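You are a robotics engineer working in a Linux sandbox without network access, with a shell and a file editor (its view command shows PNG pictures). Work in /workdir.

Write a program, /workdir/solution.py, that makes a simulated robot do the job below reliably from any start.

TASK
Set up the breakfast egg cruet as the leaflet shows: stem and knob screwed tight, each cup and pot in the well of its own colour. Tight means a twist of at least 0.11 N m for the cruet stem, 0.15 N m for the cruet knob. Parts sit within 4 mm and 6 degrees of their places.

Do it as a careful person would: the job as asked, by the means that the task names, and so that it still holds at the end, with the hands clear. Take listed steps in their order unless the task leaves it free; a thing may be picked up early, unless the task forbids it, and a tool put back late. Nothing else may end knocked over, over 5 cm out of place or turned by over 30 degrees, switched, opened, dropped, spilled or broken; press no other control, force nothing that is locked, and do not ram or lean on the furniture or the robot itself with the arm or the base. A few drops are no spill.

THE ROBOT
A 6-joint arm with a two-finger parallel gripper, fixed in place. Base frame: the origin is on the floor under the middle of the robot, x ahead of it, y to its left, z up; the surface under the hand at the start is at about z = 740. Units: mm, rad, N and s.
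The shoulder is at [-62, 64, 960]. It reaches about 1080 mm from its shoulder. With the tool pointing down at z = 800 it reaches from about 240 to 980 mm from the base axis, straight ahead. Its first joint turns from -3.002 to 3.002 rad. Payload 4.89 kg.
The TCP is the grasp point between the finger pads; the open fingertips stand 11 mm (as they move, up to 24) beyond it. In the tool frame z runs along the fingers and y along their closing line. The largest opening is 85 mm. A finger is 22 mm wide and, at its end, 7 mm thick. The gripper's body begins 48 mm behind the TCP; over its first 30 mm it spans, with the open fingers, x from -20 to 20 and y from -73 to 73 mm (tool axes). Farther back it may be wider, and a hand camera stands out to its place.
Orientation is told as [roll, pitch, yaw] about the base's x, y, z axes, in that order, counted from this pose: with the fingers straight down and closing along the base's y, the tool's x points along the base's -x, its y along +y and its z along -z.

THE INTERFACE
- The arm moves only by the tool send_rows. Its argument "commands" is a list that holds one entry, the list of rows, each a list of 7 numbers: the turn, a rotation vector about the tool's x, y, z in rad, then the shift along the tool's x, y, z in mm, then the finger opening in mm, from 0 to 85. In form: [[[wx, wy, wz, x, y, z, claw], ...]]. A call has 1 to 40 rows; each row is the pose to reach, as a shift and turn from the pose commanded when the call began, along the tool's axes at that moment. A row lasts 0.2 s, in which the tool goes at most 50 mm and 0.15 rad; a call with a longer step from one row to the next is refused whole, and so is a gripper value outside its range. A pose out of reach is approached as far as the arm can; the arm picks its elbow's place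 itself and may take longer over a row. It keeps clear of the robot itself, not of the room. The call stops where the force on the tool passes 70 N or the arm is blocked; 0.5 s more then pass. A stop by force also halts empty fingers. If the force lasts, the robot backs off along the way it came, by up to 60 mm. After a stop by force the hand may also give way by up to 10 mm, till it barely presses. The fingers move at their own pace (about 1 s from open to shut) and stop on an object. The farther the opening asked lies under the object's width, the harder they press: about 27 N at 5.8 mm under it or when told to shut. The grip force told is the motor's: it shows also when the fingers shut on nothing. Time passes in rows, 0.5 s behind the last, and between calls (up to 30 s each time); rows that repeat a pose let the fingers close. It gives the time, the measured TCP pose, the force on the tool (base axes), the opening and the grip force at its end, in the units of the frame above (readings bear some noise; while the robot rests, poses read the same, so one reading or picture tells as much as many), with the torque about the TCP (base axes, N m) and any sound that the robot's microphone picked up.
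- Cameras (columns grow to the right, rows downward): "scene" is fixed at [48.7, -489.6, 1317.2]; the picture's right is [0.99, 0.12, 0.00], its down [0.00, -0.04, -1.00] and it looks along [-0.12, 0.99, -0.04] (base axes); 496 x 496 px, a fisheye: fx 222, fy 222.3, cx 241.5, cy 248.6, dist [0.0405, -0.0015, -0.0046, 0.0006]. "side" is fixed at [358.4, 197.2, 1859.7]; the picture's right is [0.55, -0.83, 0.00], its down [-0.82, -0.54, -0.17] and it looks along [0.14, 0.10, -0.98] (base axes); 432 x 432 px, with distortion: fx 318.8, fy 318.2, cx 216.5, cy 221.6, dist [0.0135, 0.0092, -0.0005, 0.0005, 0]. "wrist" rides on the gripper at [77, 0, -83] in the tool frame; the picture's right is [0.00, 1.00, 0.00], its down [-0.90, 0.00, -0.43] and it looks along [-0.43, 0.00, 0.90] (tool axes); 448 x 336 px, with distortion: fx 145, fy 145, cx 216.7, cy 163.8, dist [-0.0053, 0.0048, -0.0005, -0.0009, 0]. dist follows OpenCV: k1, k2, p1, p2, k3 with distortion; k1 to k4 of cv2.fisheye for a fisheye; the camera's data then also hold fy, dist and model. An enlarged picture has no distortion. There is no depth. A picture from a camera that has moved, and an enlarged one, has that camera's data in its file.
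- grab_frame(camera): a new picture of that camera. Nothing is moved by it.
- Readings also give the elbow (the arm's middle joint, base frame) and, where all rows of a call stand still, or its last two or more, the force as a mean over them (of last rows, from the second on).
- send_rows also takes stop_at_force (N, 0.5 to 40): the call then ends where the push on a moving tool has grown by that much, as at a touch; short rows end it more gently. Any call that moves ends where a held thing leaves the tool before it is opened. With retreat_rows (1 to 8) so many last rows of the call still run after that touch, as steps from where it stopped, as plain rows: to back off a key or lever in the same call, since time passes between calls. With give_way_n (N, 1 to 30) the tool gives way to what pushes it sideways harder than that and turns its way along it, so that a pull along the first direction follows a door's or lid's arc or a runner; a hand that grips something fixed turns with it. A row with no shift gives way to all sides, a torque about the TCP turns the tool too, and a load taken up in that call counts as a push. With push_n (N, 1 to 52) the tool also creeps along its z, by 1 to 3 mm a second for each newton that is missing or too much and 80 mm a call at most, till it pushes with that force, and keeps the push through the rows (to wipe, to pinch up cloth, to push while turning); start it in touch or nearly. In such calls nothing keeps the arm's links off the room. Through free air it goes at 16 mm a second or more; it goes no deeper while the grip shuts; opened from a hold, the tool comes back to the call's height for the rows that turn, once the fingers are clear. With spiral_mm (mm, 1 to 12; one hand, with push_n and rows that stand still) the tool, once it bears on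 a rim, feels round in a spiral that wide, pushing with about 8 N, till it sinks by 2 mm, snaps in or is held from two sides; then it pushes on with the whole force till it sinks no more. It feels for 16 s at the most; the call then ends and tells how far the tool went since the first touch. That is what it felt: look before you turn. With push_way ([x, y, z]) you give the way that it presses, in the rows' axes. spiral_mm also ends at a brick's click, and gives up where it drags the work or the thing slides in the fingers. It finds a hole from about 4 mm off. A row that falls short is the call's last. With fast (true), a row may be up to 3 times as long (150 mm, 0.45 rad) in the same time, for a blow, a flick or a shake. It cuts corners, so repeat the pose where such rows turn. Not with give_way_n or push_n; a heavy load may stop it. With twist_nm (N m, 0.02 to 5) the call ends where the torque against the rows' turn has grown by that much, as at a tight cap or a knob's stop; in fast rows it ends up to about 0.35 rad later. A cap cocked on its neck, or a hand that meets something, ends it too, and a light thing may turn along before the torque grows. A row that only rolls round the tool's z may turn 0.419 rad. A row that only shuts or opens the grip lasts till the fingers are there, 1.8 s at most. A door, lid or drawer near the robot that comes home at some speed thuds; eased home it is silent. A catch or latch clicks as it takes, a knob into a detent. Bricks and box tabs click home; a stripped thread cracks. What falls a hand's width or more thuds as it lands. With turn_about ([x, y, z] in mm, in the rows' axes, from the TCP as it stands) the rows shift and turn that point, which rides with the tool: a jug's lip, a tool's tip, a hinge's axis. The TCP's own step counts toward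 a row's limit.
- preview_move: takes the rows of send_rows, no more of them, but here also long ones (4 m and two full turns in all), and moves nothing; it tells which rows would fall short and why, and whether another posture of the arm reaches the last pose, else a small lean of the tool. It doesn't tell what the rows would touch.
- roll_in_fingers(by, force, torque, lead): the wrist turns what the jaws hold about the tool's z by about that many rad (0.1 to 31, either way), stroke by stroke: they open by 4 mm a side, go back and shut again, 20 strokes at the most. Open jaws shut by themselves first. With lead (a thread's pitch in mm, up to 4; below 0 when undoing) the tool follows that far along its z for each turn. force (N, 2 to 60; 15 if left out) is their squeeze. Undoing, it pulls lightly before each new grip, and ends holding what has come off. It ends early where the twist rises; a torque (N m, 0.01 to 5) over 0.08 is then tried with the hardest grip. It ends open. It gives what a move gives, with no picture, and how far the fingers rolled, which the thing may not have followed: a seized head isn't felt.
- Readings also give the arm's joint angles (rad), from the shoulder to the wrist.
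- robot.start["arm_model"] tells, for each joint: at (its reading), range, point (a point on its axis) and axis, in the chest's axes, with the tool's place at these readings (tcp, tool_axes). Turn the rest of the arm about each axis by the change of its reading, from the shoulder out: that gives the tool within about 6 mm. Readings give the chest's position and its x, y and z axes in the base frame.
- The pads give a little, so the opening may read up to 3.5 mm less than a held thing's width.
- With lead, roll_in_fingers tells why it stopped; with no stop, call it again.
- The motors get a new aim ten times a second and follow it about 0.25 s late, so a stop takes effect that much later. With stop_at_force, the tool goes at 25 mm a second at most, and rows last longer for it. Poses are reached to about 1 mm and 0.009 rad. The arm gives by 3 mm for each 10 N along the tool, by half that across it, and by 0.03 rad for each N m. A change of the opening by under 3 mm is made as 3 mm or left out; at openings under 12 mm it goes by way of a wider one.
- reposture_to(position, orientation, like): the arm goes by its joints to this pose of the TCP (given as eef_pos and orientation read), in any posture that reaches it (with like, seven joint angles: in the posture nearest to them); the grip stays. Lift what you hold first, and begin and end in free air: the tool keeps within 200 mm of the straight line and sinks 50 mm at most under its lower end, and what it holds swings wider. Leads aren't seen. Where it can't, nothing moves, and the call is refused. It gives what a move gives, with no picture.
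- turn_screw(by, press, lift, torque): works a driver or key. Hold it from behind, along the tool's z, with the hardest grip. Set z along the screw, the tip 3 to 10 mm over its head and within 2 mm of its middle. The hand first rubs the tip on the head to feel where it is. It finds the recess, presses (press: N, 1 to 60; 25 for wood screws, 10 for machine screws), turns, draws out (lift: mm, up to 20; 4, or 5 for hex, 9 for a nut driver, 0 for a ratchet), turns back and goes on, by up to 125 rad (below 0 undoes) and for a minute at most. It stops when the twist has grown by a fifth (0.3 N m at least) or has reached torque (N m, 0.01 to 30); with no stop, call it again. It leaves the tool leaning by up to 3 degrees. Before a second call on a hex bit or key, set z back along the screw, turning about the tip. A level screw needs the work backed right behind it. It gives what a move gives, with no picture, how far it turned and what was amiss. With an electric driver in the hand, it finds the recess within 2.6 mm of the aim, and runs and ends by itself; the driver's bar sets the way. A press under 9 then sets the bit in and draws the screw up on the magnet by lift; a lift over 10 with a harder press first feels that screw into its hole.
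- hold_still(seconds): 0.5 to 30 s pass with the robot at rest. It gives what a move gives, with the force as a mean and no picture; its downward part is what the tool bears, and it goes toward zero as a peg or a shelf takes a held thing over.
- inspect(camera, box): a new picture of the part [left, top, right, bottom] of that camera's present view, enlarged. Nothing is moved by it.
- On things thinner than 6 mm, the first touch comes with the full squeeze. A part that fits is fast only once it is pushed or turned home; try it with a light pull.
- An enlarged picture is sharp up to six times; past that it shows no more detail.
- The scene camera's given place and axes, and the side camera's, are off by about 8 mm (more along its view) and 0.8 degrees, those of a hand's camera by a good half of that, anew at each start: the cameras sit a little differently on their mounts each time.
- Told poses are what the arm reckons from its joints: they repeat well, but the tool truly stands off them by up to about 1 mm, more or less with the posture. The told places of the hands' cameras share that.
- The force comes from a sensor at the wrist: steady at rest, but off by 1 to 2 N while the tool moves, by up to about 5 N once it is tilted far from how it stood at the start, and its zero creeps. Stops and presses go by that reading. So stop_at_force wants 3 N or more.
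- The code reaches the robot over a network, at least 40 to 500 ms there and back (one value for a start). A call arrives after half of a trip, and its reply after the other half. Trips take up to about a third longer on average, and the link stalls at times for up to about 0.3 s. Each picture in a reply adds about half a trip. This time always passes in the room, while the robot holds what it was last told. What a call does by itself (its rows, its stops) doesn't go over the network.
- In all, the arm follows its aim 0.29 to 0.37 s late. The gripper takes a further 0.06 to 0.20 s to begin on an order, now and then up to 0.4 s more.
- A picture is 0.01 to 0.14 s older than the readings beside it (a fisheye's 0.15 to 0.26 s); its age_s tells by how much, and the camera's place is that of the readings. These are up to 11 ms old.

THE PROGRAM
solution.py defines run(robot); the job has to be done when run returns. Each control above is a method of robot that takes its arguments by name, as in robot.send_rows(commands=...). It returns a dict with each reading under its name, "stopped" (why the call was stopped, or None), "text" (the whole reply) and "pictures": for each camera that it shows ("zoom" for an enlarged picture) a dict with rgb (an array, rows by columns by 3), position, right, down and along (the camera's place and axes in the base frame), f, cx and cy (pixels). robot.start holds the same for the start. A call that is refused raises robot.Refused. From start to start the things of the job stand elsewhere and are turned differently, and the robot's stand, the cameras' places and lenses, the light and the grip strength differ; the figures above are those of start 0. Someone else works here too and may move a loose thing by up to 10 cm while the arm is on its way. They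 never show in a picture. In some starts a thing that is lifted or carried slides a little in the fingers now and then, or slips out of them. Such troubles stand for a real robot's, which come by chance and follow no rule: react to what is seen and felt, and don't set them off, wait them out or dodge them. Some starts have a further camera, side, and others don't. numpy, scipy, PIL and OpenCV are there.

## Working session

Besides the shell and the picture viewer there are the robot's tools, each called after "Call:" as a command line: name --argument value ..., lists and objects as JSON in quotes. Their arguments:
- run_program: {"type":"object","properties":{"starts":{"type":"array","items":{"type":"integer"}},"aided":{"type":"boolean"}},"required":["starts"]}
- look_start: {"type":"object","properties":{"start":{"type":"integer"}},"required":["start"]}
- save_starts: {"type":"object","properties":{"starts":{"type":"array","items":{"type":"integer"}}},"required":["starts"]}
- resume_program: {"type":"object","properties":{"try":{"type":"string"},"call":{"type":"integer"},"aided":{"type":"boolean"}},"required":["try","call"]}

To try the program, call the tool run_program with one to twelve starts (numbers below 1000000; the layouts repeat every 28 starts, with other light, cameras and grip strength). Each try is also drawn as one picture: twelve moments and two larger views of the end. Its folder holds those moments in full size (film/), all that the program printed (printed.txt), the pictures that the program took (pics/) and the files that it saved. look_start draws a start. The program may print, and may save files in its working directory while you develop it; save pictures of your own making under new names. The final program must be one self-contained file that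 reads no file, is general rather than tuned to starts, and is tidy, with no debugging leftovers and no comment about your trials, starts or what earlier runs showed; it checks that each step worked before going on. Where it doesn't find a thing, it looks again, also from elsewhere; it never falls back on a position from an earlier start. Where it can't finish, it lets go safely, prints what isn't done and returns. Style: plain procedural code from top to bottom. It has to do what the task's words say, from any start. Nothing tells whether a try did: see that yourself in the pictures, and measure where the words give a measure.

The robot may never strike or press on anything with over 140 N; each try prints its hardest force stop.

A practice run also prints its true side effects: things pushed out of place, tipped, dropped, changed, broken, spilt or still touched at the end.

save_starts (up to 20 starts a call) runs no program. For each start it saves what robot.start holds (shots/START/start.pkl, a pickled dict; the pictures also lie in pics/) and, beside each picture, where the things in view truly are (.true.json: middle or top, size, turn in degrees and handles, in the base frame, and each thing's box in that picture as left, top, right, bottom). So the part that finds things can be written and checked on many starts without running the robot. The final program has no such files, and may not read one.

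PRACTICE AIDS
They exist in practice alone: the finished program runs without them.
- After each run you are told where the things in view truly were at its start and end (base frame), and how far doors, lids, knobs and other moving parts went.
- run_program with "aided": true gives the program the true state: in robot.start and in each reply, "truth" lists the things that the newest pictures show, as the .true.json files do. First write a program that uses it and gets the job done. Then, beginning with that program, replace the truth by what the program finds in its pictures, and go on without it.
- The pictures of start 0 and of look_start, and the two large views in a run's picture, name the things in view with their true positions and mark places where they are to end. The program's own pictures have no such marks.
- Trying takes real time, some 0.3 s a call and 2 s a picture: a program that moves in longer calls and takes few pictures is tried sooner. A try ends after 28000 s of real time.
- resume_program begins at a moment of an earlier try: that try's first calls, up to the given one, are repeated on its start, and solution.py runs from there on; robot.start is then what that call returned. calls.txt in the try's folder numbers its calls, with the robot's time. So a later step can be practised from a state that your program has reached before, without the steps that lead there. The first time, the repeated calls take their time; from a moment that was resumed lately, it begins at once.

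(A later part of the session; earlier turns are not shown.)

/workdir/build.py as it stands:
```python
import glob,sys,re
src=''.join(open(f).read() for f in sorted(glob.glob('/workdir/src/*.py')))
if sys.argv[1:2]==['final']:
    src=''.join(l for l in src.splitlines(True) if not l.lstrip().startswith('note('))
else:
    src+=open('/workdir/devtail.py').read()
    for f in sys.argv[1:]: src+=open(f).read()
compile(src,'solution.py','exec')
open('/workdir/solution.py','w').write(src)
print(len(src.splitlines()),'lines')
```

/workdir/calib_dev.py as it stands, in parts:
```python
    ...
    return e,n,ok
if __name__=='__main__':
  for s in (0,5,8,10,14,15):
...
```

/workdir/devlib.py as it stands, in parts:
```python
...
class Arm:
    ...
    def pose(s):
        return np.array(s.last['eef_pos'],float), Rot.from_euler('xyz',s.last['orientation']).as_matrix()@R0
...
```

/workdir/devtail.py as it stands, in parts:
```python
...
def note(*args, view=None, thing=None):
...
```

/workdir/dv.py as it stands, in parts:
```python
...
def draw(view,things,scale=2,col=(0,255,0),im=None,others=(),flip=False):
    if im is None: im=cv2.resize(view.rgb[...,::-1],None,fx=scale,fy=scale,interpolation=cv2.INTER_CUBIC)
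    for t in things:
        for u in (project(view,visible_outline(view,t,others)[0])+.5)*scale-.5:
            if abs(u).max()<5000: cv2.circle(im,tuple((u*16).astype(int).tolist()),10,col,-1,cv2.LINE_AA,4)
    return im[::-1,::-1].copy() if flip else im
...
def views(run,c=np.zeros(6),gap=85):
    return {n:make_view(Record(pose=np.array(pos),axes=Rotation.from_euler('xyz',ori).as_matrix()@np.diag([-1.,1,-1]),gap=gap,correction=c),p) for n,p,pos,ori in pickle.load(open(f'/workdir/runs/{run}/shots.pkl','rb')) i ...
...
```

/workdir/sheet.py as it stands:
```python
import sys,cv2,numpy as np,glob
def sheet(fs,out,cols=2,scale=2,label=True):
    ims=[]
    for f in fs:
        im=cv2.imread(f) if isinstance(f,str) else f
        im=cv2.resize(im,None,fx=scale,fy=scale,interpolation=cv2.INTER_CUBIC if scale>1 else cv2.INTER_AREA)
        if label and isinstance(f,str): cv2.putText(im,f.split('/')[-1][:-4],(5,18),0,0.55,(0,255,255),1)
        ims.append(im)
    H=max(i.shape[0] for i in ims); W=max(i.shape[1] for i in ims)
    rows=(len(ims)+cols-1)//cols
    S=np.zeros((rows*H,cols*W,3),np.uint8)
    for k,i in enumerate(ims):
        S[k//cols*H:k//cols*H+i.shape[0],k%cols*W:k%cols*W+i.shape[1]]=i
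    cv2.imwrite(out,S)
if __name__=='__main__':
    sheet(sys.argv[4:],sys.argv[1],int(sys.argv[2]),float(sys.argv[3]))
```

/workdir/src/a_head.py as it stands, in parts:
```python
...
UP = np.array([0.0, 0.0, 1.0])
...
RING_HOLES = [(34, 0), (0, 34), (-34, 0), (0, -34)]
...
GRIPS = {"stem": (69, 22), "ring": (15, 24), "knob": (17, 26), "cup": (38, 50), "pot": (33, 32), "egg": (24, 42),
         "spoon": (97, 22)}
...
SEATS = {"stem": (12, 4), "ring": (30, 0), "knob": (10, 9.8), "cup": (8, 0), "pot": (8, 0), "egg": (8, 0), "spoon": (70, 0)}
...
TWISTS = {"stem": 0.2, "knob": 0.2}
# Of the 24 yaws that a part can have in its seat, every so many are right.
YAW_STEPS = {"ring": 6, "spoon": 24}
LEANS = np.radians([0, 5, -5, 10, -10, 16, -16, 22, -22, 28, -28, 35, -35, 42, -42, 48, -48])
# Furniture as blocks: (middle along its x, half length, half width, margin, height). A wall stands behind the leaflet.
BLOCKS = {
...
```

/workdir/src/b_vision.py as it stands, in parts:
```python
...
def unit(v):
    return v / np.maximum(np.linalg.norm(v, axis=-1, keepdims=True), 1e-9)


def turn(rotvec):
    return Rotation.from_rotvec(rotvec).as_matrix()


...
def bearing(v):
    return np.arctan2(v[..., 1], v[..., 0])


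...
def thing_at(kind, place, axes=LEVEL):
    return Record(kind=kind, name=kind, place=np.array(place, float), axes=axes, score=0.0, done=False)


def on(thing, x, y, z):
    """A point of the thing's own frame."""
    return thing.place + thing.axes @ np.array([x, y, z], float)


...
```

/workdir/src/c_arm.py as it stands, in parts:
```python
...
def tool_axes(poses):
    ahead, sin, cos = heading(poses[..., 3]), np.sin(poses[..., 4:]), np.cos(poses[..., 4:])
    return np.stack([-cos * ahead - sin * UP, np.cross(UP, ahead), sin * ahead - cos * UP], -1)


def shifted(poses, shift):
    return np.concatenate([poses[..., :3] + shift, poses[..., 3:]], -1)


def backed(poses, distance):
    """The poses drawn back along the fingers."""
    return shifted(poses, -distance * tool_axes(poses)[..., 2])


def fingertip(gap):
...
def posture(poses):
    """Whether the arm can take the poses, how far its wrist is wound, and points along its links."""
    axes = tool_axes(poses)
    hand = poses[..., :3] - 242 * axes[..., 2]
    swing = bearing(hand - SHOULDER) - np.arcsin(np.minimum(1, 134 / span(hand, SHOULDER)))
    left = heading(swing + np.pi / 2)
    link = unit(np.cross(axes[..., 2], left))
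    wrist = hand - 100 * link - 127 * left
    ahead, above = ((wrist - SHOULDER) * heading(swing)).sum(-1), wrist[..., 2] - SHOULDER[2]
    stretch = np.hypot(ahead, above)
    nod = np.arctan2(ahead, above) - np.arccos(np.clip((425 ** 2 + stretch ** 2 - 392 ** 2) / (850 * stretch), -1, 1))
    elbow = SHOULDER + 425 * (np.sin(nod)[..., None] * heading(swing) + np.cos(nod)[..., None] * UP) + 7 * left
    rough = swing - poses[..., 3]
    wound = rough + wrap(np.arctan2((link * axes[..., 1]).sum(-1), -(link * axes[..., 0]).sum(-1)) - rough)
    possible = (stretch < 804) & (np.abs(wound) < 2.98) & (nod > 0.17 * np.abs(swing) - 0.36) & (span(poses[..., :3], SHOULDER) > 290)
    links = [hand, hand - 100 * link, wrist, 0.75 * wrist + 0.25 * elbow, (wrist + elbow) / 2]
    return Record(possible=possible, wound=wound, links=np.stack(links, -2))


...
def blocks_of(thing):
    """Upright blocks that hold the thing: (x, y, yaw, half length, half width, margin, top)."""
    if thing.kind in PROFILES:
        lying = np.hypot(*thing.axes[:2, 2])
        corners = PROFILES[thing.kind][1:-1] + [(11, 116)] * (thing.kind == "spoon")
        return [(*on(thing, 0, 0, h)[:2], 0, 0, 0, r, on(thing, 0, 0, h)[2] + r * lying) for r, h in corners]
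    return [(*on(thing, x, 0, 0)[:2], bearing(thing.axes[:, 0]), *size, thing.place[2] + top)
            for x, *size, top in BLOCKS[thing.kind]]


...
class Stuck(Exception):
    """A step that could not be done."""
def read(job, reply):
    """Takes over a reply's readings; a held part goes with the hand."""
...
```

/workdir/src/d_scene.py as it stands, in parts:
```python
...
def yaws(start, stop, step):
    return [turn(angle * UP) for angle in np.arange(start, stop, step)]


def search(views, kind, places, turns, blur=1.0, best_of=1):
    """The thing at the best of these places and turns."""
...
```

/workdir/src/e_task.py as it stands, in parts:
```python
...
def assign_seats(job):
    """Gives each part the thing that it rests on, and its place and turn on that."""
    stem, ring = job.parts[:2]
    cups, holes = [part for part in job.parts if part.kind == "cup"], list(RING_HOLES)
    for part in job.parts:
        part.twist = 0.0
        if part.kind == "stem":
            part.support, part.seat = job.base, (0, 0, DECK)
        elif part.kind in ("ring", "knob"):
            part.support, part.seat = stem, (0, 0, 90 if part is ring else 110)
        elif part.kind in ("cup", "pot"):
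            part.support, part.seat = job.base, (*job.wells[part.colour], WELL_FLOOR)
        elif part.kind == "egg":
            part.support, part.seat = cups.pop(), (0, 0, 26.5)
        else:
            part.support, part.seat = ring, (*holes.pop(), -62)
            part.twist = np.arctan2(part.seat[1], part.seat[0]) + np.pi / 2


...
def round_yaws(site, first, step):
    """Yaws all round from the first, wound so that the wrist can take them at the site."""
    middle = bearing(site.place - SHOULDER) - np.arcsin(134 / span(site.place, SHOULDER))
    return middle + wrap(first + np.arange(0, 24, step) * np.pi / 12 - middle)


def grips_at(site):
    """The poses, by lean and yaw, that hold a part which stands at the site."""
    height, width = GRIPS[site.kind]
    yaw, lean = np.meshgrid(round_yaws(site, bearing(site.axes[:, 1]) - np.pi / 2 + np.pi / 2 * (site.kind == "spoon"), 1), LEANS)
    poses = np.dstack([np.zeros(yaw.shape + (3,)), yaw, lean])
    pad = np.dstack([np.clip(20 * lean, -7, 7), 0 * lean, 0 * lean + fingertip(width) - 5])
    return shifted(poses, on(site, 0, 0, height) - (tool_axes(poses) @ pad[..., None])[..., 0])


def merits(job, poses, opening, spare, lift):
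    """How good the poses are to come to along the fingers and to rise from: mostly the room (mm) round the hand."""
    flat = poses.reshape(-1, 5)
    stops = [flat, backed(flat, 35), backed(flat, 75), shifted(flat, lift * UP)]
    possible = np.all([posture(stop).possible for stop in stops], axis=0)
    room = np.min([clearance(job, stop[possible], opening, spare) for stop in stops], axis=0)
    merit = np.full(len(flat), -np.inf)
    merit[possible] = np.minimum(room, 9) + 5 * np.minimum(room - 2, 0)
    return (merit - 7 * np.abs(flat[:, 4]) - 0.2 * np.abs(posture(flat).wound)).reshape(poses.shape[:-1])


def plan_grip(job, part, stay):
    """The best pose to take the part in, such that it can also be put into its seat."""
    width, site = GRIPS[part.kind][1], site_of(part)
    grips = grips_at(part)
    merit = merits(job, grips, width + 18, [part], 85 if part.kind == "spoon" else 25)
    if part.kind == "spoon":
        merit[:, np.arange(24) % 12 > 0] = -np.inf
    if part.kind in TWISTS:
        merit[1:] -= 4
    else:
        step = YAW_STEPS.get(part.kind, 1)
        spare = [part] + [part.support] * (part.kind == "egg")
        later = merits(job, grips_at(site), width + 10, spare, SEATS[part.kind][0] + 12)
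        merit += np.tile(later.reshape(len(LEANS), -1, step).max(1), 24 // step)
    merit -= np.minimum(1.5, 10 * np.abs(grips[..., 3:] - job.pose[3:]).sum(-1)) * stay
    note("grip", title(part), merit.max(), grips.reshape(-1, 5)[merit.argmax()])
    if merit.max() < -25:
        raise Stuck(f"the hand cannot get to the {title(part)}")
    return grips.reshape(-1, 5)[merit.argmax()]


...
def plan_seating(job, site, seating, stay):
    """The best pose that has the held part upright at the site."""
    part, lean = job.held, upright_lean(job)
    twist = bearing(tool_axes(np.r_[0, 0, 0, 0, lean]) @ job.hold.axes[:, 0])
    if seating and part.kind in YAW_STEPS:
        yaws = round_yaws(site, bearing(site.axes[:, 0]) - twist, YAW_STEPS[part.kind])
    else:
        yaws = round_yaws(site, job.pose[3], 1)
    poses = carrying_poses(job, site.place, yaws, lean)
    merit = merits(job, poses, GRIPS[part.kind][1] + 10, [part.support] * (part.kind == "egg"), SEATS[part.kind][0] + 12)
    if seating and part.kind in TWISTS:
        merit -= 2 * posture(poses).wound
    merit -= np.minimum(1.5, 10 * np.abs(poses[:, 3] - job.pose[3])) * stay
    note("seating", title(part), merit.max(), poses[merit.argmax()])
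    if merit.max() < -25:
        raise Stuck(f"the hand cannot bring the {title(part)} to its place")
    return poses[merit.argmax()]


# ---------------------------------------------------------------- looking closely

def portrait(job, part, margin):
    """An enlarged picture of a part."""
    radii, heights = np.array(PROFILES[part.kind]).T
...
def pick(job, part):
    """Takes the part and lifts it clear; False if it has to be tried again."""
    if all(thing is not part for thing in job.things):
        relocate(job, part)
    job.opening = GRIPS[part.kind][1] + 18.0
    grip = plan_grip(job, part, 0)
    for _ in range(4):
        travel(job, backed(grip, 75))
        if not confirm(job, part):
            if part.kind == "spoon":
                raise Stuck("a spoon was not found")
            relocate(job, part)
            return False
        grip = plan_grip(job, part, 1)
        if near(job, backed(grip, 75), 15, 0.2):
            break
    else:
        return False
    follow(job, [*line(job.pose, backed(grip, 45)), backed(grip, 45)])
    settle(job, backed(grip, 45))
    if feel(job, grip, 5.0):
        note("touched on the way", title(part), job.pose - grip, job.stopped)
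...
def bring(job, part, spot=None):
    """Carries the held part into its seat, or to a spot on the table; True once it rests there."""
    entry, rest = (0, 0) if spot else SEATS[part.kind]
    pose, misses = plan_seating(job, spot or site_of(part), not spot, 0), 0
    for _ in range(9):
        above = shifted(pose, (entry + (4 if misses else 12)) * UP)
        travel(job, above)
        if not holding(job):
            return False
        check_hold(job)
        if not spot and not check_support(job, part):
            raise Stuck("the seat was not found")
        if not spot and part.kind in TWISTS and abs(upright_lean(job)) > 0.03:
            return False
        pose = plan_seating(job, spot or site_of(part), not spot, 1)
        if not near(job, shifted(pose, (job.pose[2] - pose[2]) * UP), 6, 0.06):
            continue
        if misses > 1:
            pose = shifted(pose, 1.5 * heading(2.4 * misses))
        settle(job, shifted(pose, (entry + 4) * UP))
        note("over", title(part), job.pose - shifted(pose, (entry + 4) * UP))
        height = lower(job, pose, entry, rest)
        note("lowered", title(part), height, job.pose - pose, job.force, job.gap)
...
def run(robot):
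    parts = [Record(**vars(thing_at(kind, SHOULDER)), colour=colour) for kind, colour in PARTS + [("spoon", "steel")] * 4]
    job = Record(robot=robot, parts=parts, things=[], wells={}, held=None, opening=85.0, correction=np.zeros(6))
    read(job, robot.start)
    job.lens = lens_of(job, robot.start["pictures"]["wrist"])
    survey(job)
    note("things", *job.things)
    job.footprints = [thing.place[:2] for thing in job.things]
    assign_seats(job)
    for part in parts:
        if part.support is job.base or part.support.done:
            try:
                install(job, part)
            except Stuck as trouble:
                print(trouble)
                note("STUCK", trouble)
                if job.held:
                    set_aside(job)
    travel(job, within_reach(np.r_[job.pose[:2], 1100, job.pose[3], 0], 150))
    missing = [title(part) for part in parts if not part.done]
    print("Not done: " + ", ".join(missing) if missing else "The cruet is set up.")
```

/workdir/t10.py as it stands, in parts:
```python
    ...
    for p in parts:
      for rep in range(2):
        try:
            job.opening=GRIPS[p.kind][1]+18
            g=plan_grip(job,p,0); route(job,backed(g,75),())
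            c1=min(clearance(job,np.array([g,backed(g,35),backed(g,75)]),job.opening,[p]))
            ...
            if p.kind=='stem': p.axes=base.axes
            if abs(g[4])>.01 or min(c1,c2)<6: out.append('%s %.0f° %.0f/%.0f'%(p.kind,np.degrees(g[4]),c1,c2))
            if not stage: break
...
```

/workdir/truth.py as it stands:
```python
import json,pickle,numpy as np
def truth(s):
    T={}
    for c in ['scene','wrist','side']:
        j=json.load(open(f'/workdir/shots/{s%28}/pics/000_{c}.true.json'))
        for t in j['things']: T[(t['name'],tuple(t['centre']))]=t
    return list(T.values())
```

```bash
cd /workdir && python3 - <<'E'
def sub(f,*pairs):
    s=open(f).read()
    for a,b in pairs:
        assert s.count(a)==1,(a,s.count(a))
        s=s.replace(a,b)
    open(f,'w').write(s)
open('/workdir/edit.py','w').write('''def sub(f,*pairs):
    f='/workdir/src/'+{'a':'a_head','b':'b_vision','c':'c_arm','d':'d_scene','e':'e_task'}[f]+'.py'
    s=open(f).read()
    for a,b in pairs:
        assert s.count(a)==1,(a,s.count(a))
        s=s.replace(a,b)
    open(f,'w').write(s)
def redo(f,name,text):
    """replaces a whole function"""
    import re
    f='/workdir/src/'+{'a':'a_head','b':'b_vision','c':'c_arm','d':'d_scene','e':'e_task'}[f]+'.py'
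    s=open(f).read()
    m=re.search(r'^def '+name+r'\\(.*?(?=^\\S|\\Z)',s,re.S|re.M); assert m,name
    tail=m.group(0)[len(m.group(0).rstrip('\\n')):]
    s=s[:m.start()]+(text.strip('\\n')+tail if text else '')+s[m.end():]
    open(f,'w').write(s)
''')
from edit import sub,redo
sub('a',('''# Of the 24 yaws that a part can have in its seat, every so many are right.
YAW_STEPS = {"ring": 6, "spoon": 24}
LEANS = np.radians([0, 5, -5, 10, -10, 16, -16, 22, -22, 28, -28, 35, -35, 42, -42, 48, -48])
''','''# The hand's leans and yaws that are tried. A part that is not round fits its seat at every so many of these yaws.
LEANS = np.radians(sorted(range(-52, 53, 4), key=abs))
YAWS = 48
YAW_STEPS = {"ring": YAWS // 4, "spoon": YAWS}
'''))
redo('c','backed','''
def backed(poses, distance):
    """The poses drawn back, halfway between upward and along the fingers."""
    return shifted(poses, distance * unit(UP - tool_axes(poses)[..., 2]))
''')
sub('c',('stretch < 804) & (np.abs(wound) < 2.98)','stretch < 806) & (np.abs(wound) < 3.0)'),
('''        return [(*on(thing, 0, 0, h)[:2], 0, 0, 0, r, on(thing, 0, 0, h)[2] + r * lying) for r, h in corners]
''','''        corners = [(r, h) for k, (r, h) in enumerate(corners) if lying > 0.2 or all(r > above for above, _ in corners[k + 1:])]
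        return [(*on(thing, 0, 0, h)[:2], 0, 0, 0, r, on(thing, 0, 0, h)[2] + r * lying) for r, h in corners]
'''))
sub('e',('np.arange(0, 24, step) * np.pi / 12','np.arange(0, YAWS, step) * 2 * np.pi / YAWS'),
("round_yaws(site, bearing(site.axes[:, 1]) - np.pi / 2 + np.pi / 2 * (site.kind == \"spoon\"), 1)","round_yaws(site, bearing(site.axes[:, 1]), 1)"),
("to come to along the fingers and to rise from","to come to and to rise from"),
('''    cups, holes = [part for part in job.parts if part.kind == "cup"], list(RING_HOLES)
    for part in job.parts:
        part.twist = 0.0
''','''    cups = [part for part in job.parts if part.kind == "cup"]
    for part in job.parts:
'''),
('''            part.support, part.seat = ring, (*holes.pop(), -62)
            part.twist = np.arctan2(part.seat[1], part.seat[0]) + np.pi / 2
''','''            part.support, part.seat = ring, None
'''),
("and its place and turn on that","and its place on that"),
('''    for part in parts:
        if part.support is job.base or part.support.done:
            try:
''','''    for part in parts:
        if part.support is job.base or part.support.done:
            if part.seat is None:
                assign_holes(job)
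            try:
'''))
redo('e','site_of','''
def assign_holes(job):
    """Shares out the ring's holes so that the hand can bring each spoon to its own."""
    spoons, seats = [part for part in job.parts if part.kind == "spoon"], [(*hole, -62) for hole in RING_HOLES]
    merit = np.zeros((4, 4))
    for (i, spoon), (k, seat) in product(enumerate(spoons), enumerate(seats)):
        spoon.seat = seat
        merit[i, k] = max(-99, rate_grips(job, spoon)[1].max())
    for spoon, k in zip(spoons, max(permutations(range(4)), key=lambda order: merit[range(4), order].sum())):
        spoon.seat = seats[k]


def site_of(part):
    """The part as it is to stand in the end; a spoon's hollow side faces outward."""
    twist = bearing(np.array(part.seat)) + np.pi / 2 if part.kind == "spoon" else 0.0
    return thing_at(part.kind, on(part.support, *part.seat), turn((bearing(part.support.axes[:, 0]) + twist) * UP))
''')
redo('e','plan_grip','''
def rate_grips(job, part):
    """The poses to take the part in, and how good each is for taking it and for putting it into its seat."""
    width, grips = GRIPS[part.kind][1], grips_at(part)
    merit = merits(job, grips, width + 18, [part], 85 if part.kind == "spoon" else 25)
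    if part.kind == "spoon":
        merit[:, np.arange(YAWS) % (YAWS // 2) > 0] = -np.inf
    if part.kind in TWISTS:
        merit[1:] -= 4
    else:
        step = YAW_STEPS.get(part.kind, 1)
        spare = [part] + [part.support] * (part.kind == "egg")
        later = merits(job, grips_at(site_of(part)), width + 10, spare, SEATS[part.kind][0] + 12)
        merit += np.tile(later.reshape(len(LEANS), -1, step).max(1), YAWS // step)
    return grips.reshape(-1, 5), merit.ravel()


def best_pose(job, poses, merit, stay):
    """The pose of most merit; once the hand is there, small gains are not worth a turn."""
    merit = merit - stay * np.minimum(1.5, 20 * np.abs(poses[:, 3:] - job.pose[3:]).sum(1))
    note("best", merit.max(), poses[merit.argmax()])
    if merit.max() < -25:
        raise Stuck("the hand has no room there")
    return poses[merit.argmax()]
''')
s=open('src/e_task.py').read()
i=s.index("    merit -= np.minimum(1.5, 10 * np.abs(poses[:, 3]"); j=s.index("\n\n\n# ---------------------------------------------------------------- looking")
s=s[:i]+"    return best_pose(job, poses, merit, stay)"+s[j:]
s=s.replace("plan_grip(job, part, 0)","best_pose(job, *rate_grips(job, part), False)").replace("plan_grip(job, part, 1)","best_pose(job, *rate_grips(job, part), True)")
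s=s.replace("not spot, 0), 0","not spot, False), 0").replace("not spot, 1)","not spot, True)")
open('src/e_task.py','w').write(s)
s=open('t10.py').read()
s=s.replace("plan_grip(job,p,0)","best_pose(job,*rate_grips(job,p),False)").replace("      for rep in","      if p.seat is None: assign_holes(job)\n      for rep in").replace("abs(g[4])>.01 or min(c1,c2)<6","abs(g[4])>.3 or min(c1,c2)<7 or stage")
open('t10.py','w').write(s)
E
(python3 t10.py $(seq 0 13) > v/t4a.txt 2>&1 & python3 t10.py $(seq 14 27) > v/t4b.txt 2>&1; wait); cat v/t4a.txt v/t4b.txt; python3 build.py
```

```text
0  27s
1  26s
2 ring 20° 11/13 25s
3  27s
4  27s
5 ring 32° 11/13 25s
6 egg 28° 22/9 26s
7 knob 4° 13/12 30s
8 ring 40° 11/13 | cup -24° 28/12 | egg 44° 22/11 23s
9  27s
10 stem 8° 64/53 | ring 48° 8/13 | egg 28° 22/10 23s
11 knob 16° 13/12 | egg 40° 22/9 23s
12  28s
13  28s
14 knob 8° 13/12 | pot -32° 10/10 23s
15  28s
16  26s
17 pot 28° 11/19 23s
18 ring 20° 11/13 | spoon -20° 8/11 22s
19 stem 4° 65/60 25s
20 knob 12° 13/12 27s
21  28s
22 ring 24° 11/13 | knob 20° 13/13 27s
23 knob 8° 13/12 27s
24 ring 24° 11/13 26s
25  28s
26  28s
27 egg 20° 13/11 26s
1337 lines
```

Call:
run_program --starts '[0,22]' --aided true

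```text
start 0: the program ran to its end; ended at 1105 s after 440 calls; force stops 0; side effects: none; picture: runs/014_start0/film.png
truly, at the start (base frame, mm): cruet base middle [450.0, 327.0, 755.0], turned -53.0 degrees; spoon ring middle [890.0, 212.0, 750.0], turned 164.0 degrees; red egg cup middle [243.0, 508.0, 763.0], turned 47.0 degrees; boiled egg middle [734.0, -16.0, 768.0], turned 37.0 degrees; egg spoon middle [373.0, 724.0, 812.0], turned -68.0 degrees; yellow egg cup middle [288.0, 794.0, 763.0], turned 148.0 degrees; boiled egg middle [671.0, 343.0, 768.0], turned -127.0 degrees; egg spoon middle [393.0, 674.0, 812.0], turned -68.0 degrees; green egg cup middle [294.0, 597.0, 763.0], turned 51.0 degrees; boiled egg middle [574.0, 124.0, 768.0], turned -102.0 degrees; egg spoon middle [413.0, 624.0, 812.0], turned -68.0 degrees; blue egg cup middle [614.0, 424.0, 763.0], turned -117.0 degrees; boiled egg middle [852.0, 46.0, 768.0], turned 40.0 degrees; egg spoon middle [434.0, 574.0, 812.0], turned -68.0 degrees; salt pot middle [156.0, 474.0, 770.0], turned 99.0 degrees; pepper pot middle [527.0, 780.0, 770.0], turned -124.0 degrees
truly, at the end (base frame, mm): cruet base middle [450.0, 327.0, 755.0], turned -54.0 degrees; spoon ring middle [450.0, 327.0, 858.0], turned -147.0 degrees; red egg cup middle [374.0, 343.0, 773.0], turned 2.0 degrees; boiled egg middle [375.0, 343.0, 804.0], turned 59.0 degrees; egg spoon middle [478.0, 346.0, 844.0], turned 123.0 degrees; yellow egg cup middle [443.0, 250.0, 773.0], turned 148.0 degrees; boiled egg middle [525.0, 310.0, 804.0], turned 2.0 degrees; egg spoon middle [431.0, 355.0, 844.0], turned -146.0 degrees; green egg cup middle [455.0, 403.0, 773.0], turned -84.0 degrees; boiled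 egg middle [443.0, 250.0, 804.0], turned -35.0 degrees; egg spoon middle [422.0, 310.0, 844.0], turned -58.0 degrees; blue egg cup middle [526.0, 309.0, 773.0], turned -5.0 degrees; boiled egg middle [455.0, 403.0, 804.0], turned -29.0 degrees; egg spoon middle [468.0, 298.0, 844.0], turned 31.0 degrees; salt pot middle [381.0, 420.0, 780.0], turned 99.0 degrees; pepper pot middle [518.0, 233.0, 780.0], turned -169.0 degrees
The cruet is set up.

start 22: the program ran to its end; ended at 1100 s after 431 calls; force stops 0; side effects: none; picture: runs/014_start22/film.png
truly, at the start (base frame, mm): cruet base middle [640.0, 271.0, 755.0], turned -136.0 degrees; spoon ring middle [1020.0, 286.0, 750.0], turned -39.0 degrees; red egg cup middle [625.0, 474.0, 763.0], turned -114.0 degrees; boiled egg middle [1000.0, 33.0, 768.0], turned -89.0 degrees; egg spoon middle [391.0, 698.0, 812.0], turned -42.0 degrees; yellow egg cup middle [334.0, 564.0, 763.0], turned -58.0 degrees; boiled egg middle [833.0, 24.0, 768.0], turned 120.0 degrees; egg spoon middle [432.0, 663.0, 812.0], turned -42.0 degrees; green egg cup middle [770.0, 489.0, 763.0], turned -63.0 degrees; boiled egg middle [846.0, 398.0, 768.0], turned -64.0 degrees; egg spoon middle [472.0, 627.0, 812.0], turned -42.0 degrees; blue egg cup middle [436.0, 380.0, 763.0], turned 8.0 degrees; boiled egg middle [685.0, 61.0, 768.0], turned -60.0 degrees; egg spoon middle [513.0, 591.0, 812.0], turned -42.0 degrees; salt pot middle [525.0, 721.0, 770.0], turned 129.0 degrees; pepper pot middle [312.0, 408.0, 770.0], turned 166.0 degrees
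truly, at the end (base frame, mm): cruet base middle [640.0, 270.0, 755.0], turned -136.0 degrees; spoon ring middle [639.0, 270.0, 858.0], turned -49.0 degrees; red egg cup middle [647.0, 347.0, 773.0], turned 142.0 degrees; boiled egg middle [648.0, 347.0, 804.0], turned -155.0 degrees; egg spoon middle [665.0, 293.0, 844.0], turned 131.0 degrees; yellow egg cup middle [563.0, 267.0, 773.0], turned -97.0 degrees; boiled egg middle [717.0, 273.0, 804.0], turned -67.0 degrees; egg spoon middle [432.0, 662.0, 812.0], turned 58.0 degrees; green egg cup middle [716.0, 274.0, 773.0], turned 80.0 degrees; boiled egg middle [564.0, 267.0, 804.0], turned -51.0 degrees; egg spoon middle [614.0, 249.0, 844.0], turned -50.0 degrees; blue egg cup middle [633.0, 194.0, 773.0], turned 38.0 degrees; boiled egg middle [633.0, 194.0, 804.0], turned 15.0 degrees; egg spoon middle [661.0, 244.0, 844.0], turned 39.0 degrees; salt pot middle [724.0, 351.0, 780.0], turned 129.0 degrees; pepper pot middle [556.0, 189.0, 780.0], turned 133.0 degrees
a spoon was not found
Not done: spoon
```

View /workdir/runs/014_start0/film.png

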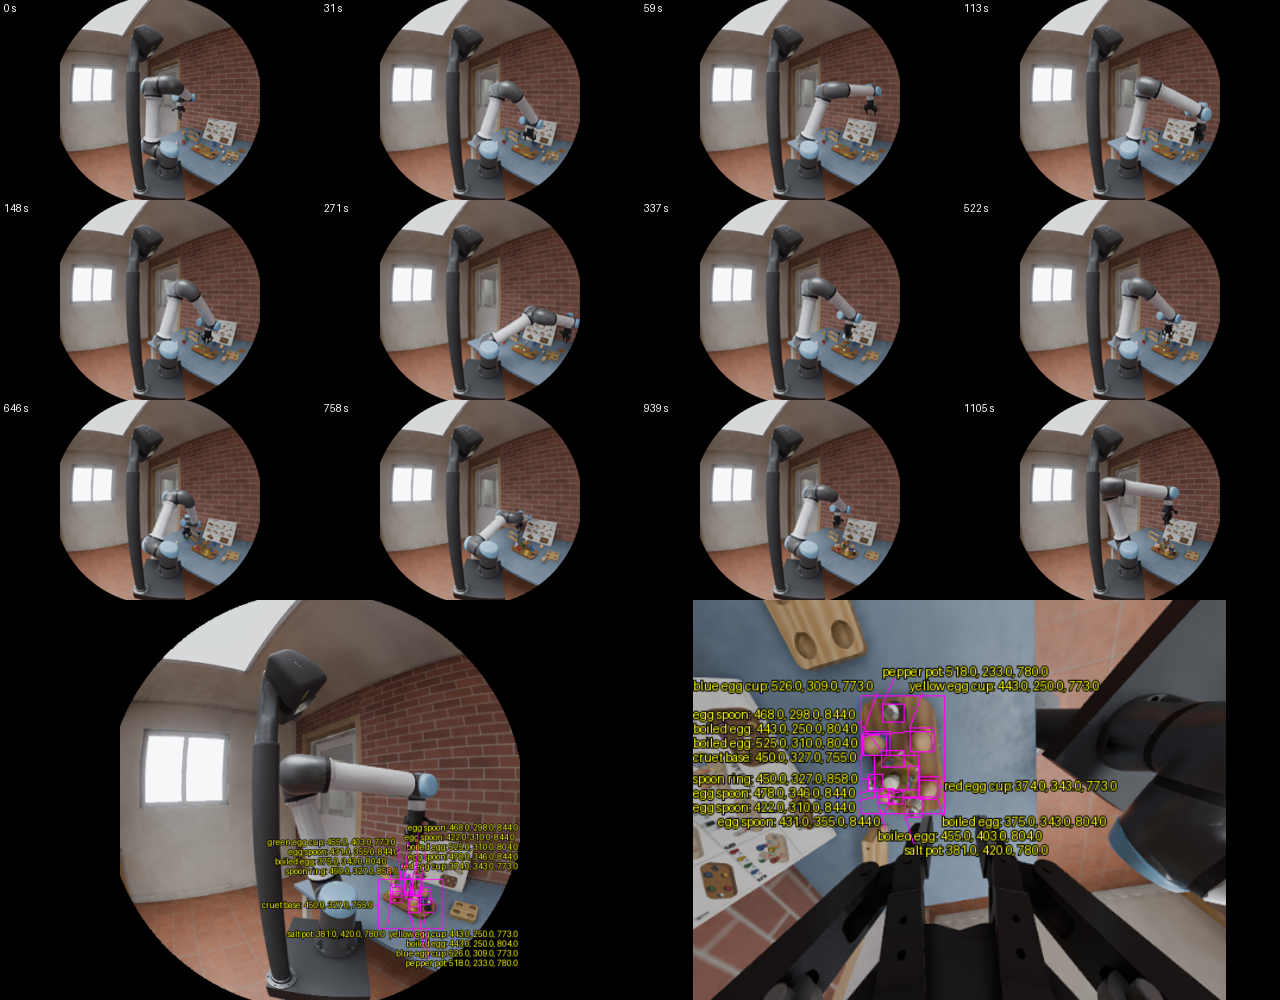

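```bash
cd /workdir && grep -v " best \| things " runs/014_start0/log.txt | sed 's/  */ /g; s/\[ /[/g' | cut -c1-210 | awk 'NR<=48 || /egg|spoon|end|!!/' | awk 'NR<=62 || NR>83' | head -90
```

```text
c23 t46 base <base [450.2 326.8 740. ] yaw 126.5 s 0.92> 0.15 [-2.29 -1.36 -0.46 -0.02 0. 0.01] 
c44 t76 board <leaflet [682.5 506.9 740. ] yaw 42.5 s 0.94> 
c44 t76 board <rack [402.7 648.7 740. ] yaw 112.3 s 0.79> 
c44 t76 board <tray [710.3 165.7 740. ] yaw 44.9 s 0.97> 
c47 t114 confirm stem <stem [611.5 61.9 740. ] yaw 0.0 s 0.65> [0.56 0.18 -0.04] [-0.03 -0.14 0.16] #1 
c54 t126 closed stem 21.60 [-0.11 0. -0.38 0. 0. ] [0.1 -0.4 1.1] 
c58 t136 hold stem 0.79 [0.55 0.22 0.08] [-0. 0.34 0. ] tight 0.79 [0.56 0.22 0.02] #2 
c59 t136 support base <base [450.1 326.9 740. ] yaw 126.5 s 0.95> [-0.08 0.11 0. ] #3 | true-seen [-0.1 0.1 0. ] tilt 0 yaw -53.0
c61 t139 over stem [0.73 -0.11 0.44 -0. -0. ] 
c62 t143 lowered stem 4.04 [-0.07 0.09 4.04 0. 0. ] [0. -0.4 1.1] 21.60 
c65 t154 turned [-1.1 2.8 5.8] [449.6 326.9 848.8 -2.47 0. ] None 
c67 t158 pulled True 5.70 [-0.4 -0.3 -0.1] [-0.4 -1.2 0. 0. 0. ] 
c70 t221 rolled stem [449.6 327.2 847.7 -2.12 0.01] [0.1 -0.5 0.1] None 
c71 t254 rolled stem [449.6 327.1 847.3 0.55 -0.01] [0.2 -0.3 0. ] the twist at the wrist rose to the torque asked for 
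c73 t258 tighten stem [0.1 0. 0. -0.11 -0. ] [0.19, 0.06, -0.22] [0.1 -1.1 0.5] 21.20 stopped in row 5: the torque grew by the amount asked; the commanded pose is now the measured one 
c76 t262 tighten stem [0. 0. 0. -0.03 0. ] [0.06, -0.02, -0.21] [-0.2 -0.4 0.2] 21.20 stopped in row 3: the torque grew by the amount asked; the commanded pose is now the measured one 
c79 t265 seated stem <stem [451. 327.8 757.2] yaw 126.5 s 0.53> [0.91 0.86 -0.82] 0.66 #4 
c82 t272 confirm ring <ring [890.6 211.6 739.5] yaw 0.0 s 0.74> [1.19 0.54 -0.5 ] [-0.05 0.32 -0.4 ] #5 | true-seen [-0.6 0.4 0.5] tilt 0 yaw 164.0
c89 t284 closed ring 23.60 [0.07 0.8 -0.27 -0. -0. ] [-0.1 -0.8 1. ] 
c93 t293 hold ring 0.77 [0.14 0.2 0.3 ] [-0. 0.25 0. ] tight 0.75 [0.2 0.2 0.24] #6 | true-seen [0. -0.3 0.5] tilt 0 yaw -144.0
c94 t293 support stem <stem [450.1 328.1 758. ] yaw 126.5 s 0.37> [0.55 0.99 0.01] #7 
c96 t296 over ring [0.11 0.63 -0.1 -0.01 -0. ] 
c99 t302 lowered ring -0.20 [-0.19 -0.17 -0.2 -0. -0. ] [0.8 -0.2 1.2] 23.60 
c102 t305 seated ring <ring [450. 327.8 847.2] yaw 126.5 s 0.72> [-0.12 -0.26 -0.78] 0.53 #8 | true-seen [-0. 0.1 0.8] tilt 0 yaw -144.0
c102 t305 ring yaw -0.15 
c104 t310 confirm knob <knob [637.7 247.2 740. ] yaw 0.0 s 0.68> [0.44 0.43 -0.05] [0.25 0. -0.03] #9 
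c111 t321 closed knob 25.60 [0.25 -0.12 -0.49 -0. 0.01] [1.1 -0.6 0.7] 
c115 t332 hold knob 0.49 [0.65 0.34 -0.79] [0. 0.6 -0. ] tight 0.46 [0.21 0.33 -0.34] #10 
c116 t332 support stem <stem [449.5 327.7 758. ] yaw 126.5 s 0.41> [-0.59 -0.34 0.01] #11 
c118 t335 over knob [-0.04 0.15 -0.17 -0. -0.01] 
c119 t337 lowered knob 10.33 [0.36 -0.05 10.33 -0. 0. ] [0.5 -0.9 0.8] 25.60 
c122 t348 turned [1.1 -3.8 0.3] [449.5 327.7 911.4 -2.46 0.01] None 
c124 t352 pulled False 0.20 [0.2 -0.9 -0.4] [-0.2 0.5 5.3 -0. -0. ] 
c131 t369 hold knob 0.51 [0.58 -0.11 -0.62] [0. 0.86 -0. ] tight 0.44 [0.15 -0.09 -0.27] #12 
c132 t369 support stem <stem [449.7 327.4 758. ] yaw 126.5 s 0.67> [0.24 -0.32 -0. ] #13 
c134 t372 over knob [-0.3 0.11 0.41 0. -0. ] 
c135 t375 lowered knob 6.61 [0.2 -0.19 6.61 0. -0. ] [0.2 -1.2 0.3] 25.60 
c138 t386 turned [-3.1 1.1 5.7] [449.3 327.1 908.7 -2.47 0. ] None 
c140 t390 pulled True 5.90 [-0.4 -1.2 -0.2] [0.5 -0.5 0. 0. -0. ] 
c143 t454 rolled knob [450.2 326.3 908.4 -2.12 -0. ] [0.1 -0.5 0.4] None 
c144 t522 rolled knob [450.1 327. 908.3 -2.3 0. ] [0.2 -0.7 0.2] None 
c145 t543 rolled knob [450.3 327. 908.4 0.5 0.01] [0.8 -0.8 0.4] the twist at the wrist rose to the torque asked for 
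c147 t548 tighten knob [0. -0.1 0. -0.17 0. ] [0.07, -0.04, -0.12] [-0.2 -0.5 0.3] 25.20 stopped in row 7: the torque grew by the amount asked; the commanded pose is now the measured one 
c150 t553 tighten knob [0. 0. 0. -0.06 0. ] [0.09, 0.06, -0.16] [0.3 -0.8 0.2] 25.20 stopped in row 3: the torque grew by the amount asked; the commanded pose is now the measured one 
c153 t556 seated knob <knob [449.8 327. 867.7] yaw 126.5 s 0.69> [0.03 -0.42 -0.28] 0.24 #14 
c155 t562 confirm red cup <cup [242.5 507.8 739.2] yaw 0.0 s 0.68> [-0.22 0.75 -0.79] [-0.35 0.8 -0.18] #15 | true-seen [0.5 0.2 0.8] tilt 0 yaw 47.0
c162 t575 closed red cup 49.60 [-0.21 0.3 0.73 0. 0. ] [1. -0.6 -0.2] 
c165 t580 hold red cup 0.71 [-1.07 0.47 0.83] [0. 0.36 -0. ] tight 0.67 [-0.88 0.45 0.5 ] #16 | true-seen [-0.4 0.1 2.1] tilt 0 yaw 2.0
c275 t780 confirm egg <egg [670. 343.1 740.2] yaw 0.0 s 0.95> [-0.03 0.58 0.18] [0.14 0.21 -0.25] #39 | true-seen [1. -0.1 0.1] tilt 0 yaw -127.0
c281 t792 closed egg 41.60 [-0.21 0.42 -0.08 0. 0.01] [0.2 -0.2 1.2] 
c285 t800 hold egg 0.87 [0.46 -0.13 0.78] [0. 0.51 -0. ] tight 0.86 [0.67 -0.06 0.05] #40 | true-seen [-0.2 0.6 0. ] tilt 0 yaw 1.0
c288 t803 over egg [0.33 0.35 0.35 0. 0. ] 
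c289 t807 lowered egg 0.25 [-0.17 0.25 0.25 -0. -0. ] [0.5 -1.1 0.9] 41.60 
c292 t810 seated egg <egg [525.3 309.5 776.9] yaw 126.3 s 0.99> [-0.29 0.55 0.7 ] 0.57 #42 | true-seen [-0.5 0.7 -0.6] tilt 0 yaw 2.0
c295 t819 confirm egg <egg [852.1 46.8 740.2] yaw 0.0 s 0.95> [0.39 0.73 0.2 ] [0.11 0.24 -0.29] #43 | true-seen [-0.1 -0.8 0.1] tilt 0 yaw 40.0
c302 t831 closed egg 41.20 [-0.08 0.73 -0.3 -0. -0. ] [0. -0.4 0.5] 
c306 t840 hold egg 0.96 [-0.23 0.35 0.91] [-0. 0.3 0. ] tight 0.78 [0.12 0.17 0.03] #44 | true-seen [0.2 -0.3 0.8] tilt 0 yaw -29.0
c309 t843 over egg [-0.18 0.22 -0.5 0. -0. ] 
c310 t847 lowered egg -0.20 [0.22 0.12 -0.2 -0. 0. ] [0.4 -0.5 0.4] 41.20 
c313 t850 seated egg <egg [454.8 403.1 776.7] yaw 126.3 s 0.96> [-0.32 -0. 0.44] 0.65 #46 | true-seen [0.2 -0.4 -0.4] tilt 0 yaw -29.0
c316 t857 confirm egg <egg [574.2 123.8 740.2] yaw 0.0 s 0.93> [0.1 0.28 0.24] [0.11 0.21 -0.27] #47 | true-seen [-0.2 0.2 0.1] tilt 0 yaw -102.0
c323 t869 closed egg 41.20 [-0.11 -0.13 -0.44 0. -0. ] [0.3 -0.1 0.5] 
c397 t1020 seated spoon <spoon [431.7 354.6 784.5] yaw -146.1 s 0.56> [0.02 -0.65 -0.58] 0.30 #62 | true-seen [-0.7 0.1 1.5] tilt 0 yaw -146.0
c399 t1025 confirm spoon <spoon [411.8 623.9 754. ] yaw -67.7 s 0.36> [-1.21 0.16 -0. ] None #63 | true-seen [1.2 0.1 0. ] tilt 0 yaw -68.0
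c406 t1037 closed spoon 21.60 [0.33 -0.28 -0.31 0. -0. ] [0.3 -1. 0.1] 
c409 t1045 hold spoon 0.72 [-3.15 0.75 2.34] [-0.08 -1.02 -0. ] tight 0.51 [-0.41 0.45 -0.01] #64 | true-seen [0.2 0.1 2.6] tilt 1 yaw -56.0
c411 t1047 over spoon [0.05 -0.2 0.28 0. 0. ] 
c414 t1056 lowered spoon -1.12 [-0.25 0.6 -1.12 -0.01 0. ] [0.5 -0.2 1.1] 21.60 
c417 t1059 seated spoon <spoon [422.5 310. 785.5] yaw -58.1 s 0.59> [0.77 0.36 0.5 ] 0.93 #66 | true-seen [0.3 0.3 0.5] tilt 0 yaw -59.0
c419 t1064 confirm spoon <spoon [432.3 573.9 754. ] yaw -67.7 s 0.31> [-1.23 0.14 0.01] None #67 | true-seen [1.7 0.1 -0. ] tilt 0 yaw -68.0
c426 t1076 closed spoon 21.60 [0.23 0.59 -0.43 0. 0. ] [0.1 -0.4 0.8] 
c430 t1086 hold spoon 0.78 [-2.68 -0.17 1.67] [0.32 -0.32 -0. ] tight 0.68 [-0.61 0.06 0.02] #68 | true-seen [0.9 -1.1 1.5] tilt 0 yaw 31.0
c433 t1090 over spoon [0.8 0. -0.56 0. -0. ] 
c436 t1098 lowered spoon -1.06 [0.4 -0.3 -1.06 -0. -0. ] [0.2 -0.5 1.5] 21.60 
c439 t1101 seated spoon <spoon [467.3 298.9 784.4] yaw 31.8 s 0.55> [-0.49 -0.05 -0.67] 0.30 #70 | true-seen [0.4 -0.7 1.6] tilt 0 yaw 31.0
c440 t1105 end; real seconds 3101.04 cpu 84.16 
```

```bash
cd /workdir && cat > lg.sh <<'E'
#!/bin/bash
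grep -v " best \| things " runs/$1/log.txt | sed 's/  */ /g; s/\[ /[/g; s/ \]/]/g; s/; the commanded pose.*//' | cut -c1-200
E
chmod +x lg.sh; ./lg.sh 014_start22 | grep -E "spoon|!!|STUCK|LOST|stem|knob|ring|end" | grep -v " over " | cut -c1-170 | head -70; cat > vw.py <<'E'
from dv import *
def load(run):
    out={}
    with open(f'/workdir/runs/{run}/views.pkl','rb') as f:
        while True:
            try: k,args,v,t,things,pose,gap,tr=pickle.load(f)
            except Exception: break
            v=Record(**v); v.rgb=cv2.imdecode(v.rgb,-1); v.free=cv2.imdecode(v.free,-1)
            out[k]=Record(k=k,what=args[0],name=args[1],view=v,thing=Record(**t),things=[Record(**x) for x in things],pose=pose,gap=gap,truth=tr)
    return out
if __name__=='__main__':
    ims=[]
    for a in sys.argv[1:]:
        run,ks=a.split(':'); L=load(run)
        for k in ks.split(','):
            r=L[int(k)]; im=draw(r.view,[r.thing],1,flip=True); cv2.putText(im,'%s #%s %s'%(run[4:],k,r.what),(4,14),0,.5,(0,255,255),1); ims.append(im)
    sheet(ims,'v/a.png',min(4,len(ims)),.85 if len(ims)>3 else 1)
E
```

```text
c47 t115 confirm stem <stem [948.3 88.9 740.] yaw 0.0 s 0.58> [0.04 0.2 -0.02] [-0.05 -0.09 0.19] #1 
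c54 t126 closed stem 22.00 [-0.08 0.64 0.5 0. 0.] [-0.2 -0.1 1.] 
c58 t136 hold stem 0.86 [0.43 0.39 0.56] [-0. 0.62 0.] tight 0.82 [0.45 0.39 0.] #2 
c62 t143 lowered stem 3.88 [0.06 0.31 3.88 0. -0.] [-0.7 -0.5 0.4] 22.00 
c70 t223 rolled stem [641.3 271.1 846.8 -2.33 -0.01] [0.4 -0.2 0.7] None 
c71 t257 rolled stem [641.1 270.8 846.5 0.31 0.01] [0.1 -0.5 -0.7] the twist at the wrist rose to the torque asked for 
c73 t263 tighten stem [0. 0. 0. -0.2 0.] [-0.06, -0.05, -0.21] [-0.5 0.4 0.5] 22.00 stopped in row 9: the torque grew by the amount asked
c76 t267 tighten stem [0. 0. 0. -0.03 -0.] [0.06, 0.04, -0.2] [0.2 -0.3 -0.1] 22.00 stopped in row 3: the torque grew by the amount asked
c79 t270 seated stem <stem [641.7 270.5 757.4] yaw 43.7 s 0.73> [0.77 0.79 -0.57] 0.06 #4 
c81 t276 confirm ring <ring [1021.8 284.6 739.6] yaw 0.0 s 0.86> [0.81 0.98 -0.43] [-0.05 0.33 -0.52] #5 | true-seen [-1.8 1.4 0.4] tilt 0 yaw -39.0
c83 t278 confirm ring <ring [1021.9 284.8 739.4] yaw -38.7 s 0.85> [0.11 0.2 -0.17] [-0.05 0.31 -0.53] #6 | true-seen [-1.9 1.2 0.6] tilt 0 yaw -39.0
c90 t290 closed ring 23.60 [-0.08 -0.23 0.22 -0. -0.] [0.1 -0.1 1.8] 
c94 t298 hold ring 0.80 [-0.23 -0.12 -0.22] [-0. 0.82 0.] tight 0.75 [-0.49 -0.14 -0.] #7 | true-seen [-1.7 0.6 0.5] tilt 0 yaw -47.0
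c95 t298 support stem <stem [641.6 270.7 758.] yaw 43.7 s 0.63> [0.01 0.16 0.] #8 
c100 t307 lowered ring -0.58 [-0.04 0.1 -0.58 0. -0.] [-0.1 -0.3 0.8] 23.60 
c103 t311 seated ring <ring [641.6 270.7 847.3] yaw 43.7 s 0.74> [0. 0.02 -0.67] 0.15 #9 | true-seen [-2.6 0.3 0.7] tilt 0 yaw -46.0
c103 t311 ring yaw 1.68 
c106 t317 confirm knob <knob [1028. 170.2 740.1] yaw 0.0 s 0.66> [0.42 1.17 0.13] [0.26 0.01 -0.06] #10 
c113 t328 closed knob 25.90 [-0.01 -0.08 0.29 -0. -0.] [-0.1 -0.4 0.8] 
c117 t337 hold knob 0.70 [1.3 -0.13 -0.5] [0. 0.36 0.] tight 0.67 [0.92 -0.13 -0.26] #11 
c120 t342 lowered knob 0.59 [0.35 -0.19 0.59 0. -0.] [-0.8 -0.1 0.7] 25.90 
c124 t349 confirm knob <knob [521.1 449.2 740.3] yaw 30.1 s 0.71> [-0.11 -0.1 -0.27] [0.24 -0.01 -0.01] #12 
c131 t360 closed knob 25.90 [-0.15 0.27 0.44 -0. -0.] [0.3 -0.9 0.] 
c135 t370 hold knob 0.51 [0.81 0.52 -0.49] [0. 0.6 -0.] tight 0.49 [0.55 0.53 -0.28] #13 
c136 t370 support stem <stem [641.3 270.2 758.] yaw 43.7 s 0.71> [-0.28 -0.42 0.] #14 
c139 t376 lowered knob 6.52 [-0.67 0.22 6.52 0. -0.] [0. -0.3 -1.4] 25.90 
c147 t462 rolled knob [640.8 269.6 908.6 -2.49 -0.] [-0.1 -1.1 0.1] None 
c148 t531 rolled knob [640.4 269.8 907.1 -2.49 -0.01] [-0.4 -0.8 0.3] None 
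c149 t555 rolled knob [640.5 270.1 907.6 0.85 0.] [0.5 -1.3 0.6] the twist at the wrist rose to the torque asked for 
c151 t561 tighten knob [0. 0. 0. -0.21 0.] [-0.03, 0.03, -0.19] [0.5 0.4 -0.5] 25.90 stopped in row 8: the torque grew by the amount asked
c154 t565 tighten knob [0. 0. 0. -0.04 0.] [0.08, -0.15, -0.19] [-1.1 -0.5 0.9] 25.90 stopped in row 3: the torque grew by the amount asked
c157 t569 seated knob <knob [641.4 269.7 867.4] yaw 43.7 s 0.72> [0.14 -0.57 -0.54] 0.32 #15 
c354 t948 confirm spoon <spoon [391.4 697.1 754.] yaw -41.4 s 0.40> [-1.21 -0.12 -0.03] None #56 | true-seen [-0.4 0.9 0.] tilt 0 yaw -42.0
c361 t960 closed spoon 20.90 [-1.06 0.29 0.41 0. 0.] [1. 0.3 0.6] 
c365 t971 hold spoon 0.74 [-3.84 -0.89 2.18] [0.55 -0.98 0.01] tight 0.51 [-0.08 -0.46 0.03] #57 | true-seen [-0.3 1.4 2.9] tilt 1 yaw 135.0
c366 t971 support ring <holes [640.7 269.3 847.6] yaw 41.8 s 0.47> [-0.67 -0.23 -0.09] #58 | true-seen [-1.7 1.7 0.4] tilt 0 yaw -49.0
c371 t984 lowered spoon -2.10 [-0.4 0.33 -2.1 -0. 0.] [0.8 0.4 0.7] 20.90 
c374 t987 seated spoon <spoon [666.4 291.3 785.5] yaw 131.8 s 0.59> [0.4 -0.71 -0.16] 0.26 #59 | true-seen [-1.4 1.5 0.5] tilt 0 yaw 131.0
c377 t996 confirm spoon <spoon [432.3 661.3 754.] yaw -41.4 s 0.41> [-0.8 -0.2 -0.01] None #60 | true-seen [-0.3 1.7 0.] tilt 0 yaw -42.0
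c383 t1007 closed spoon 20.90 [1.01 0.06 -0.01 0. -0.] [-0.1 -0.2 0.4] 
c384 t1010 LOST spoon 5.20 [432.7 661.1 954.9 0.85 -0.] None 
c385 t1012 !! send_rows heard: thud 
c386 t1012 confirm spoon <spoon [429.7 659.1 838.9] yaw -41.4 s 0.17> [-2.71 -1.13 0.01] None #61 | true-seen [3.6 1.5 -84.9] tilt 0 yaw 58.0
c386 t1012 STUCK a spoon was not found 
c388 t1018 confirm spoon <spoon [474.6 626.4 753.9] yaw -41.4 s 0.68> [1. 0.56 -0.07] None #62 | true-seen [-1.6 -0.4 0.1] tilt 0 yaw -42.0
c395 t1030 closed spoon 20.90 [0.65 0.31 0.35 -0. 0.01] [-0.8 -0.1 -0.3] 
c399 t1039 hold spoon 0.85 [-1.17 0.48 -0.89] [-0.34 -0.94 0.] tight 0.79 [-1.68 0.15 -0.11] #63 | true-seen [-1.3 0.3 -0.8] tilt 1 yaw -49.0
c400 t1039 support ring <holes [641. 270.4 847.4] yaw 40.7 s 0.68> [0.33 1.08 -0.25] #64 | true-seen [-2. 0.6 0.6] tilt 0 yaw -49.0
c405 t1050 lowered spoon 1.37 [-0.28 0.62 1.37 0. 0.] [-0.3 0. 0.7] 20.90 
c408 t1054 seated spoon <spoon [616.3 248.9 785.8] yaw -49.3 s 0.79> [1.05 0.68 0.44] 0.67 #65 | true-seen [-1.8 0.6 0.2] tilt 0 yaw -50.0
c410 t1059 confirm spoon <spoon [514.1 588.9 754.] yaw -41.4 s 0.37> [0.02 -1.23 0.] None #66 | true-seen [-0.1 2.1 -0.] tilt 0 yaw -42.0
c417 t1071 closed spoon 20.90 [-0.14 0.08 -0.72 0. -0.01] [0.2 0. 0.3] 
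c421 t1080 hold spoon 0.80 [-2.91 1.67 2.48] [-0.67 -0.44 0.01] tight 0.40 [0.1 0.74 0.01] #67 | true-seen [-0. 0.4 2.4] tilt 1 yaw 41.0
c422 t1080 support ring <holes [639.8 270.1 847.4] yaw 39.2 s 0.66> [-1.16 -0.28 0.01] #68 | true-seen [-0.8 0.9 0.6] tilt 0 yaw -49.0
c427 t1092 lowered spoon -1.88 [-1.22 -1.06 -1.88 0. -0.] [0.9 -0.1 1.1] 20.90 
c430 t1096 seated spoon <spoon [661.4 243.4 784.7] yaw 39.2 s 0.60> [0.08 -0.43 -0.67] 0.10 #69 | true-seen [-0.5 0.7 1.3] tilt 0 yaw 39.0
c431 t1100 end; real seconds 3025.05 cpu 85.01 
```

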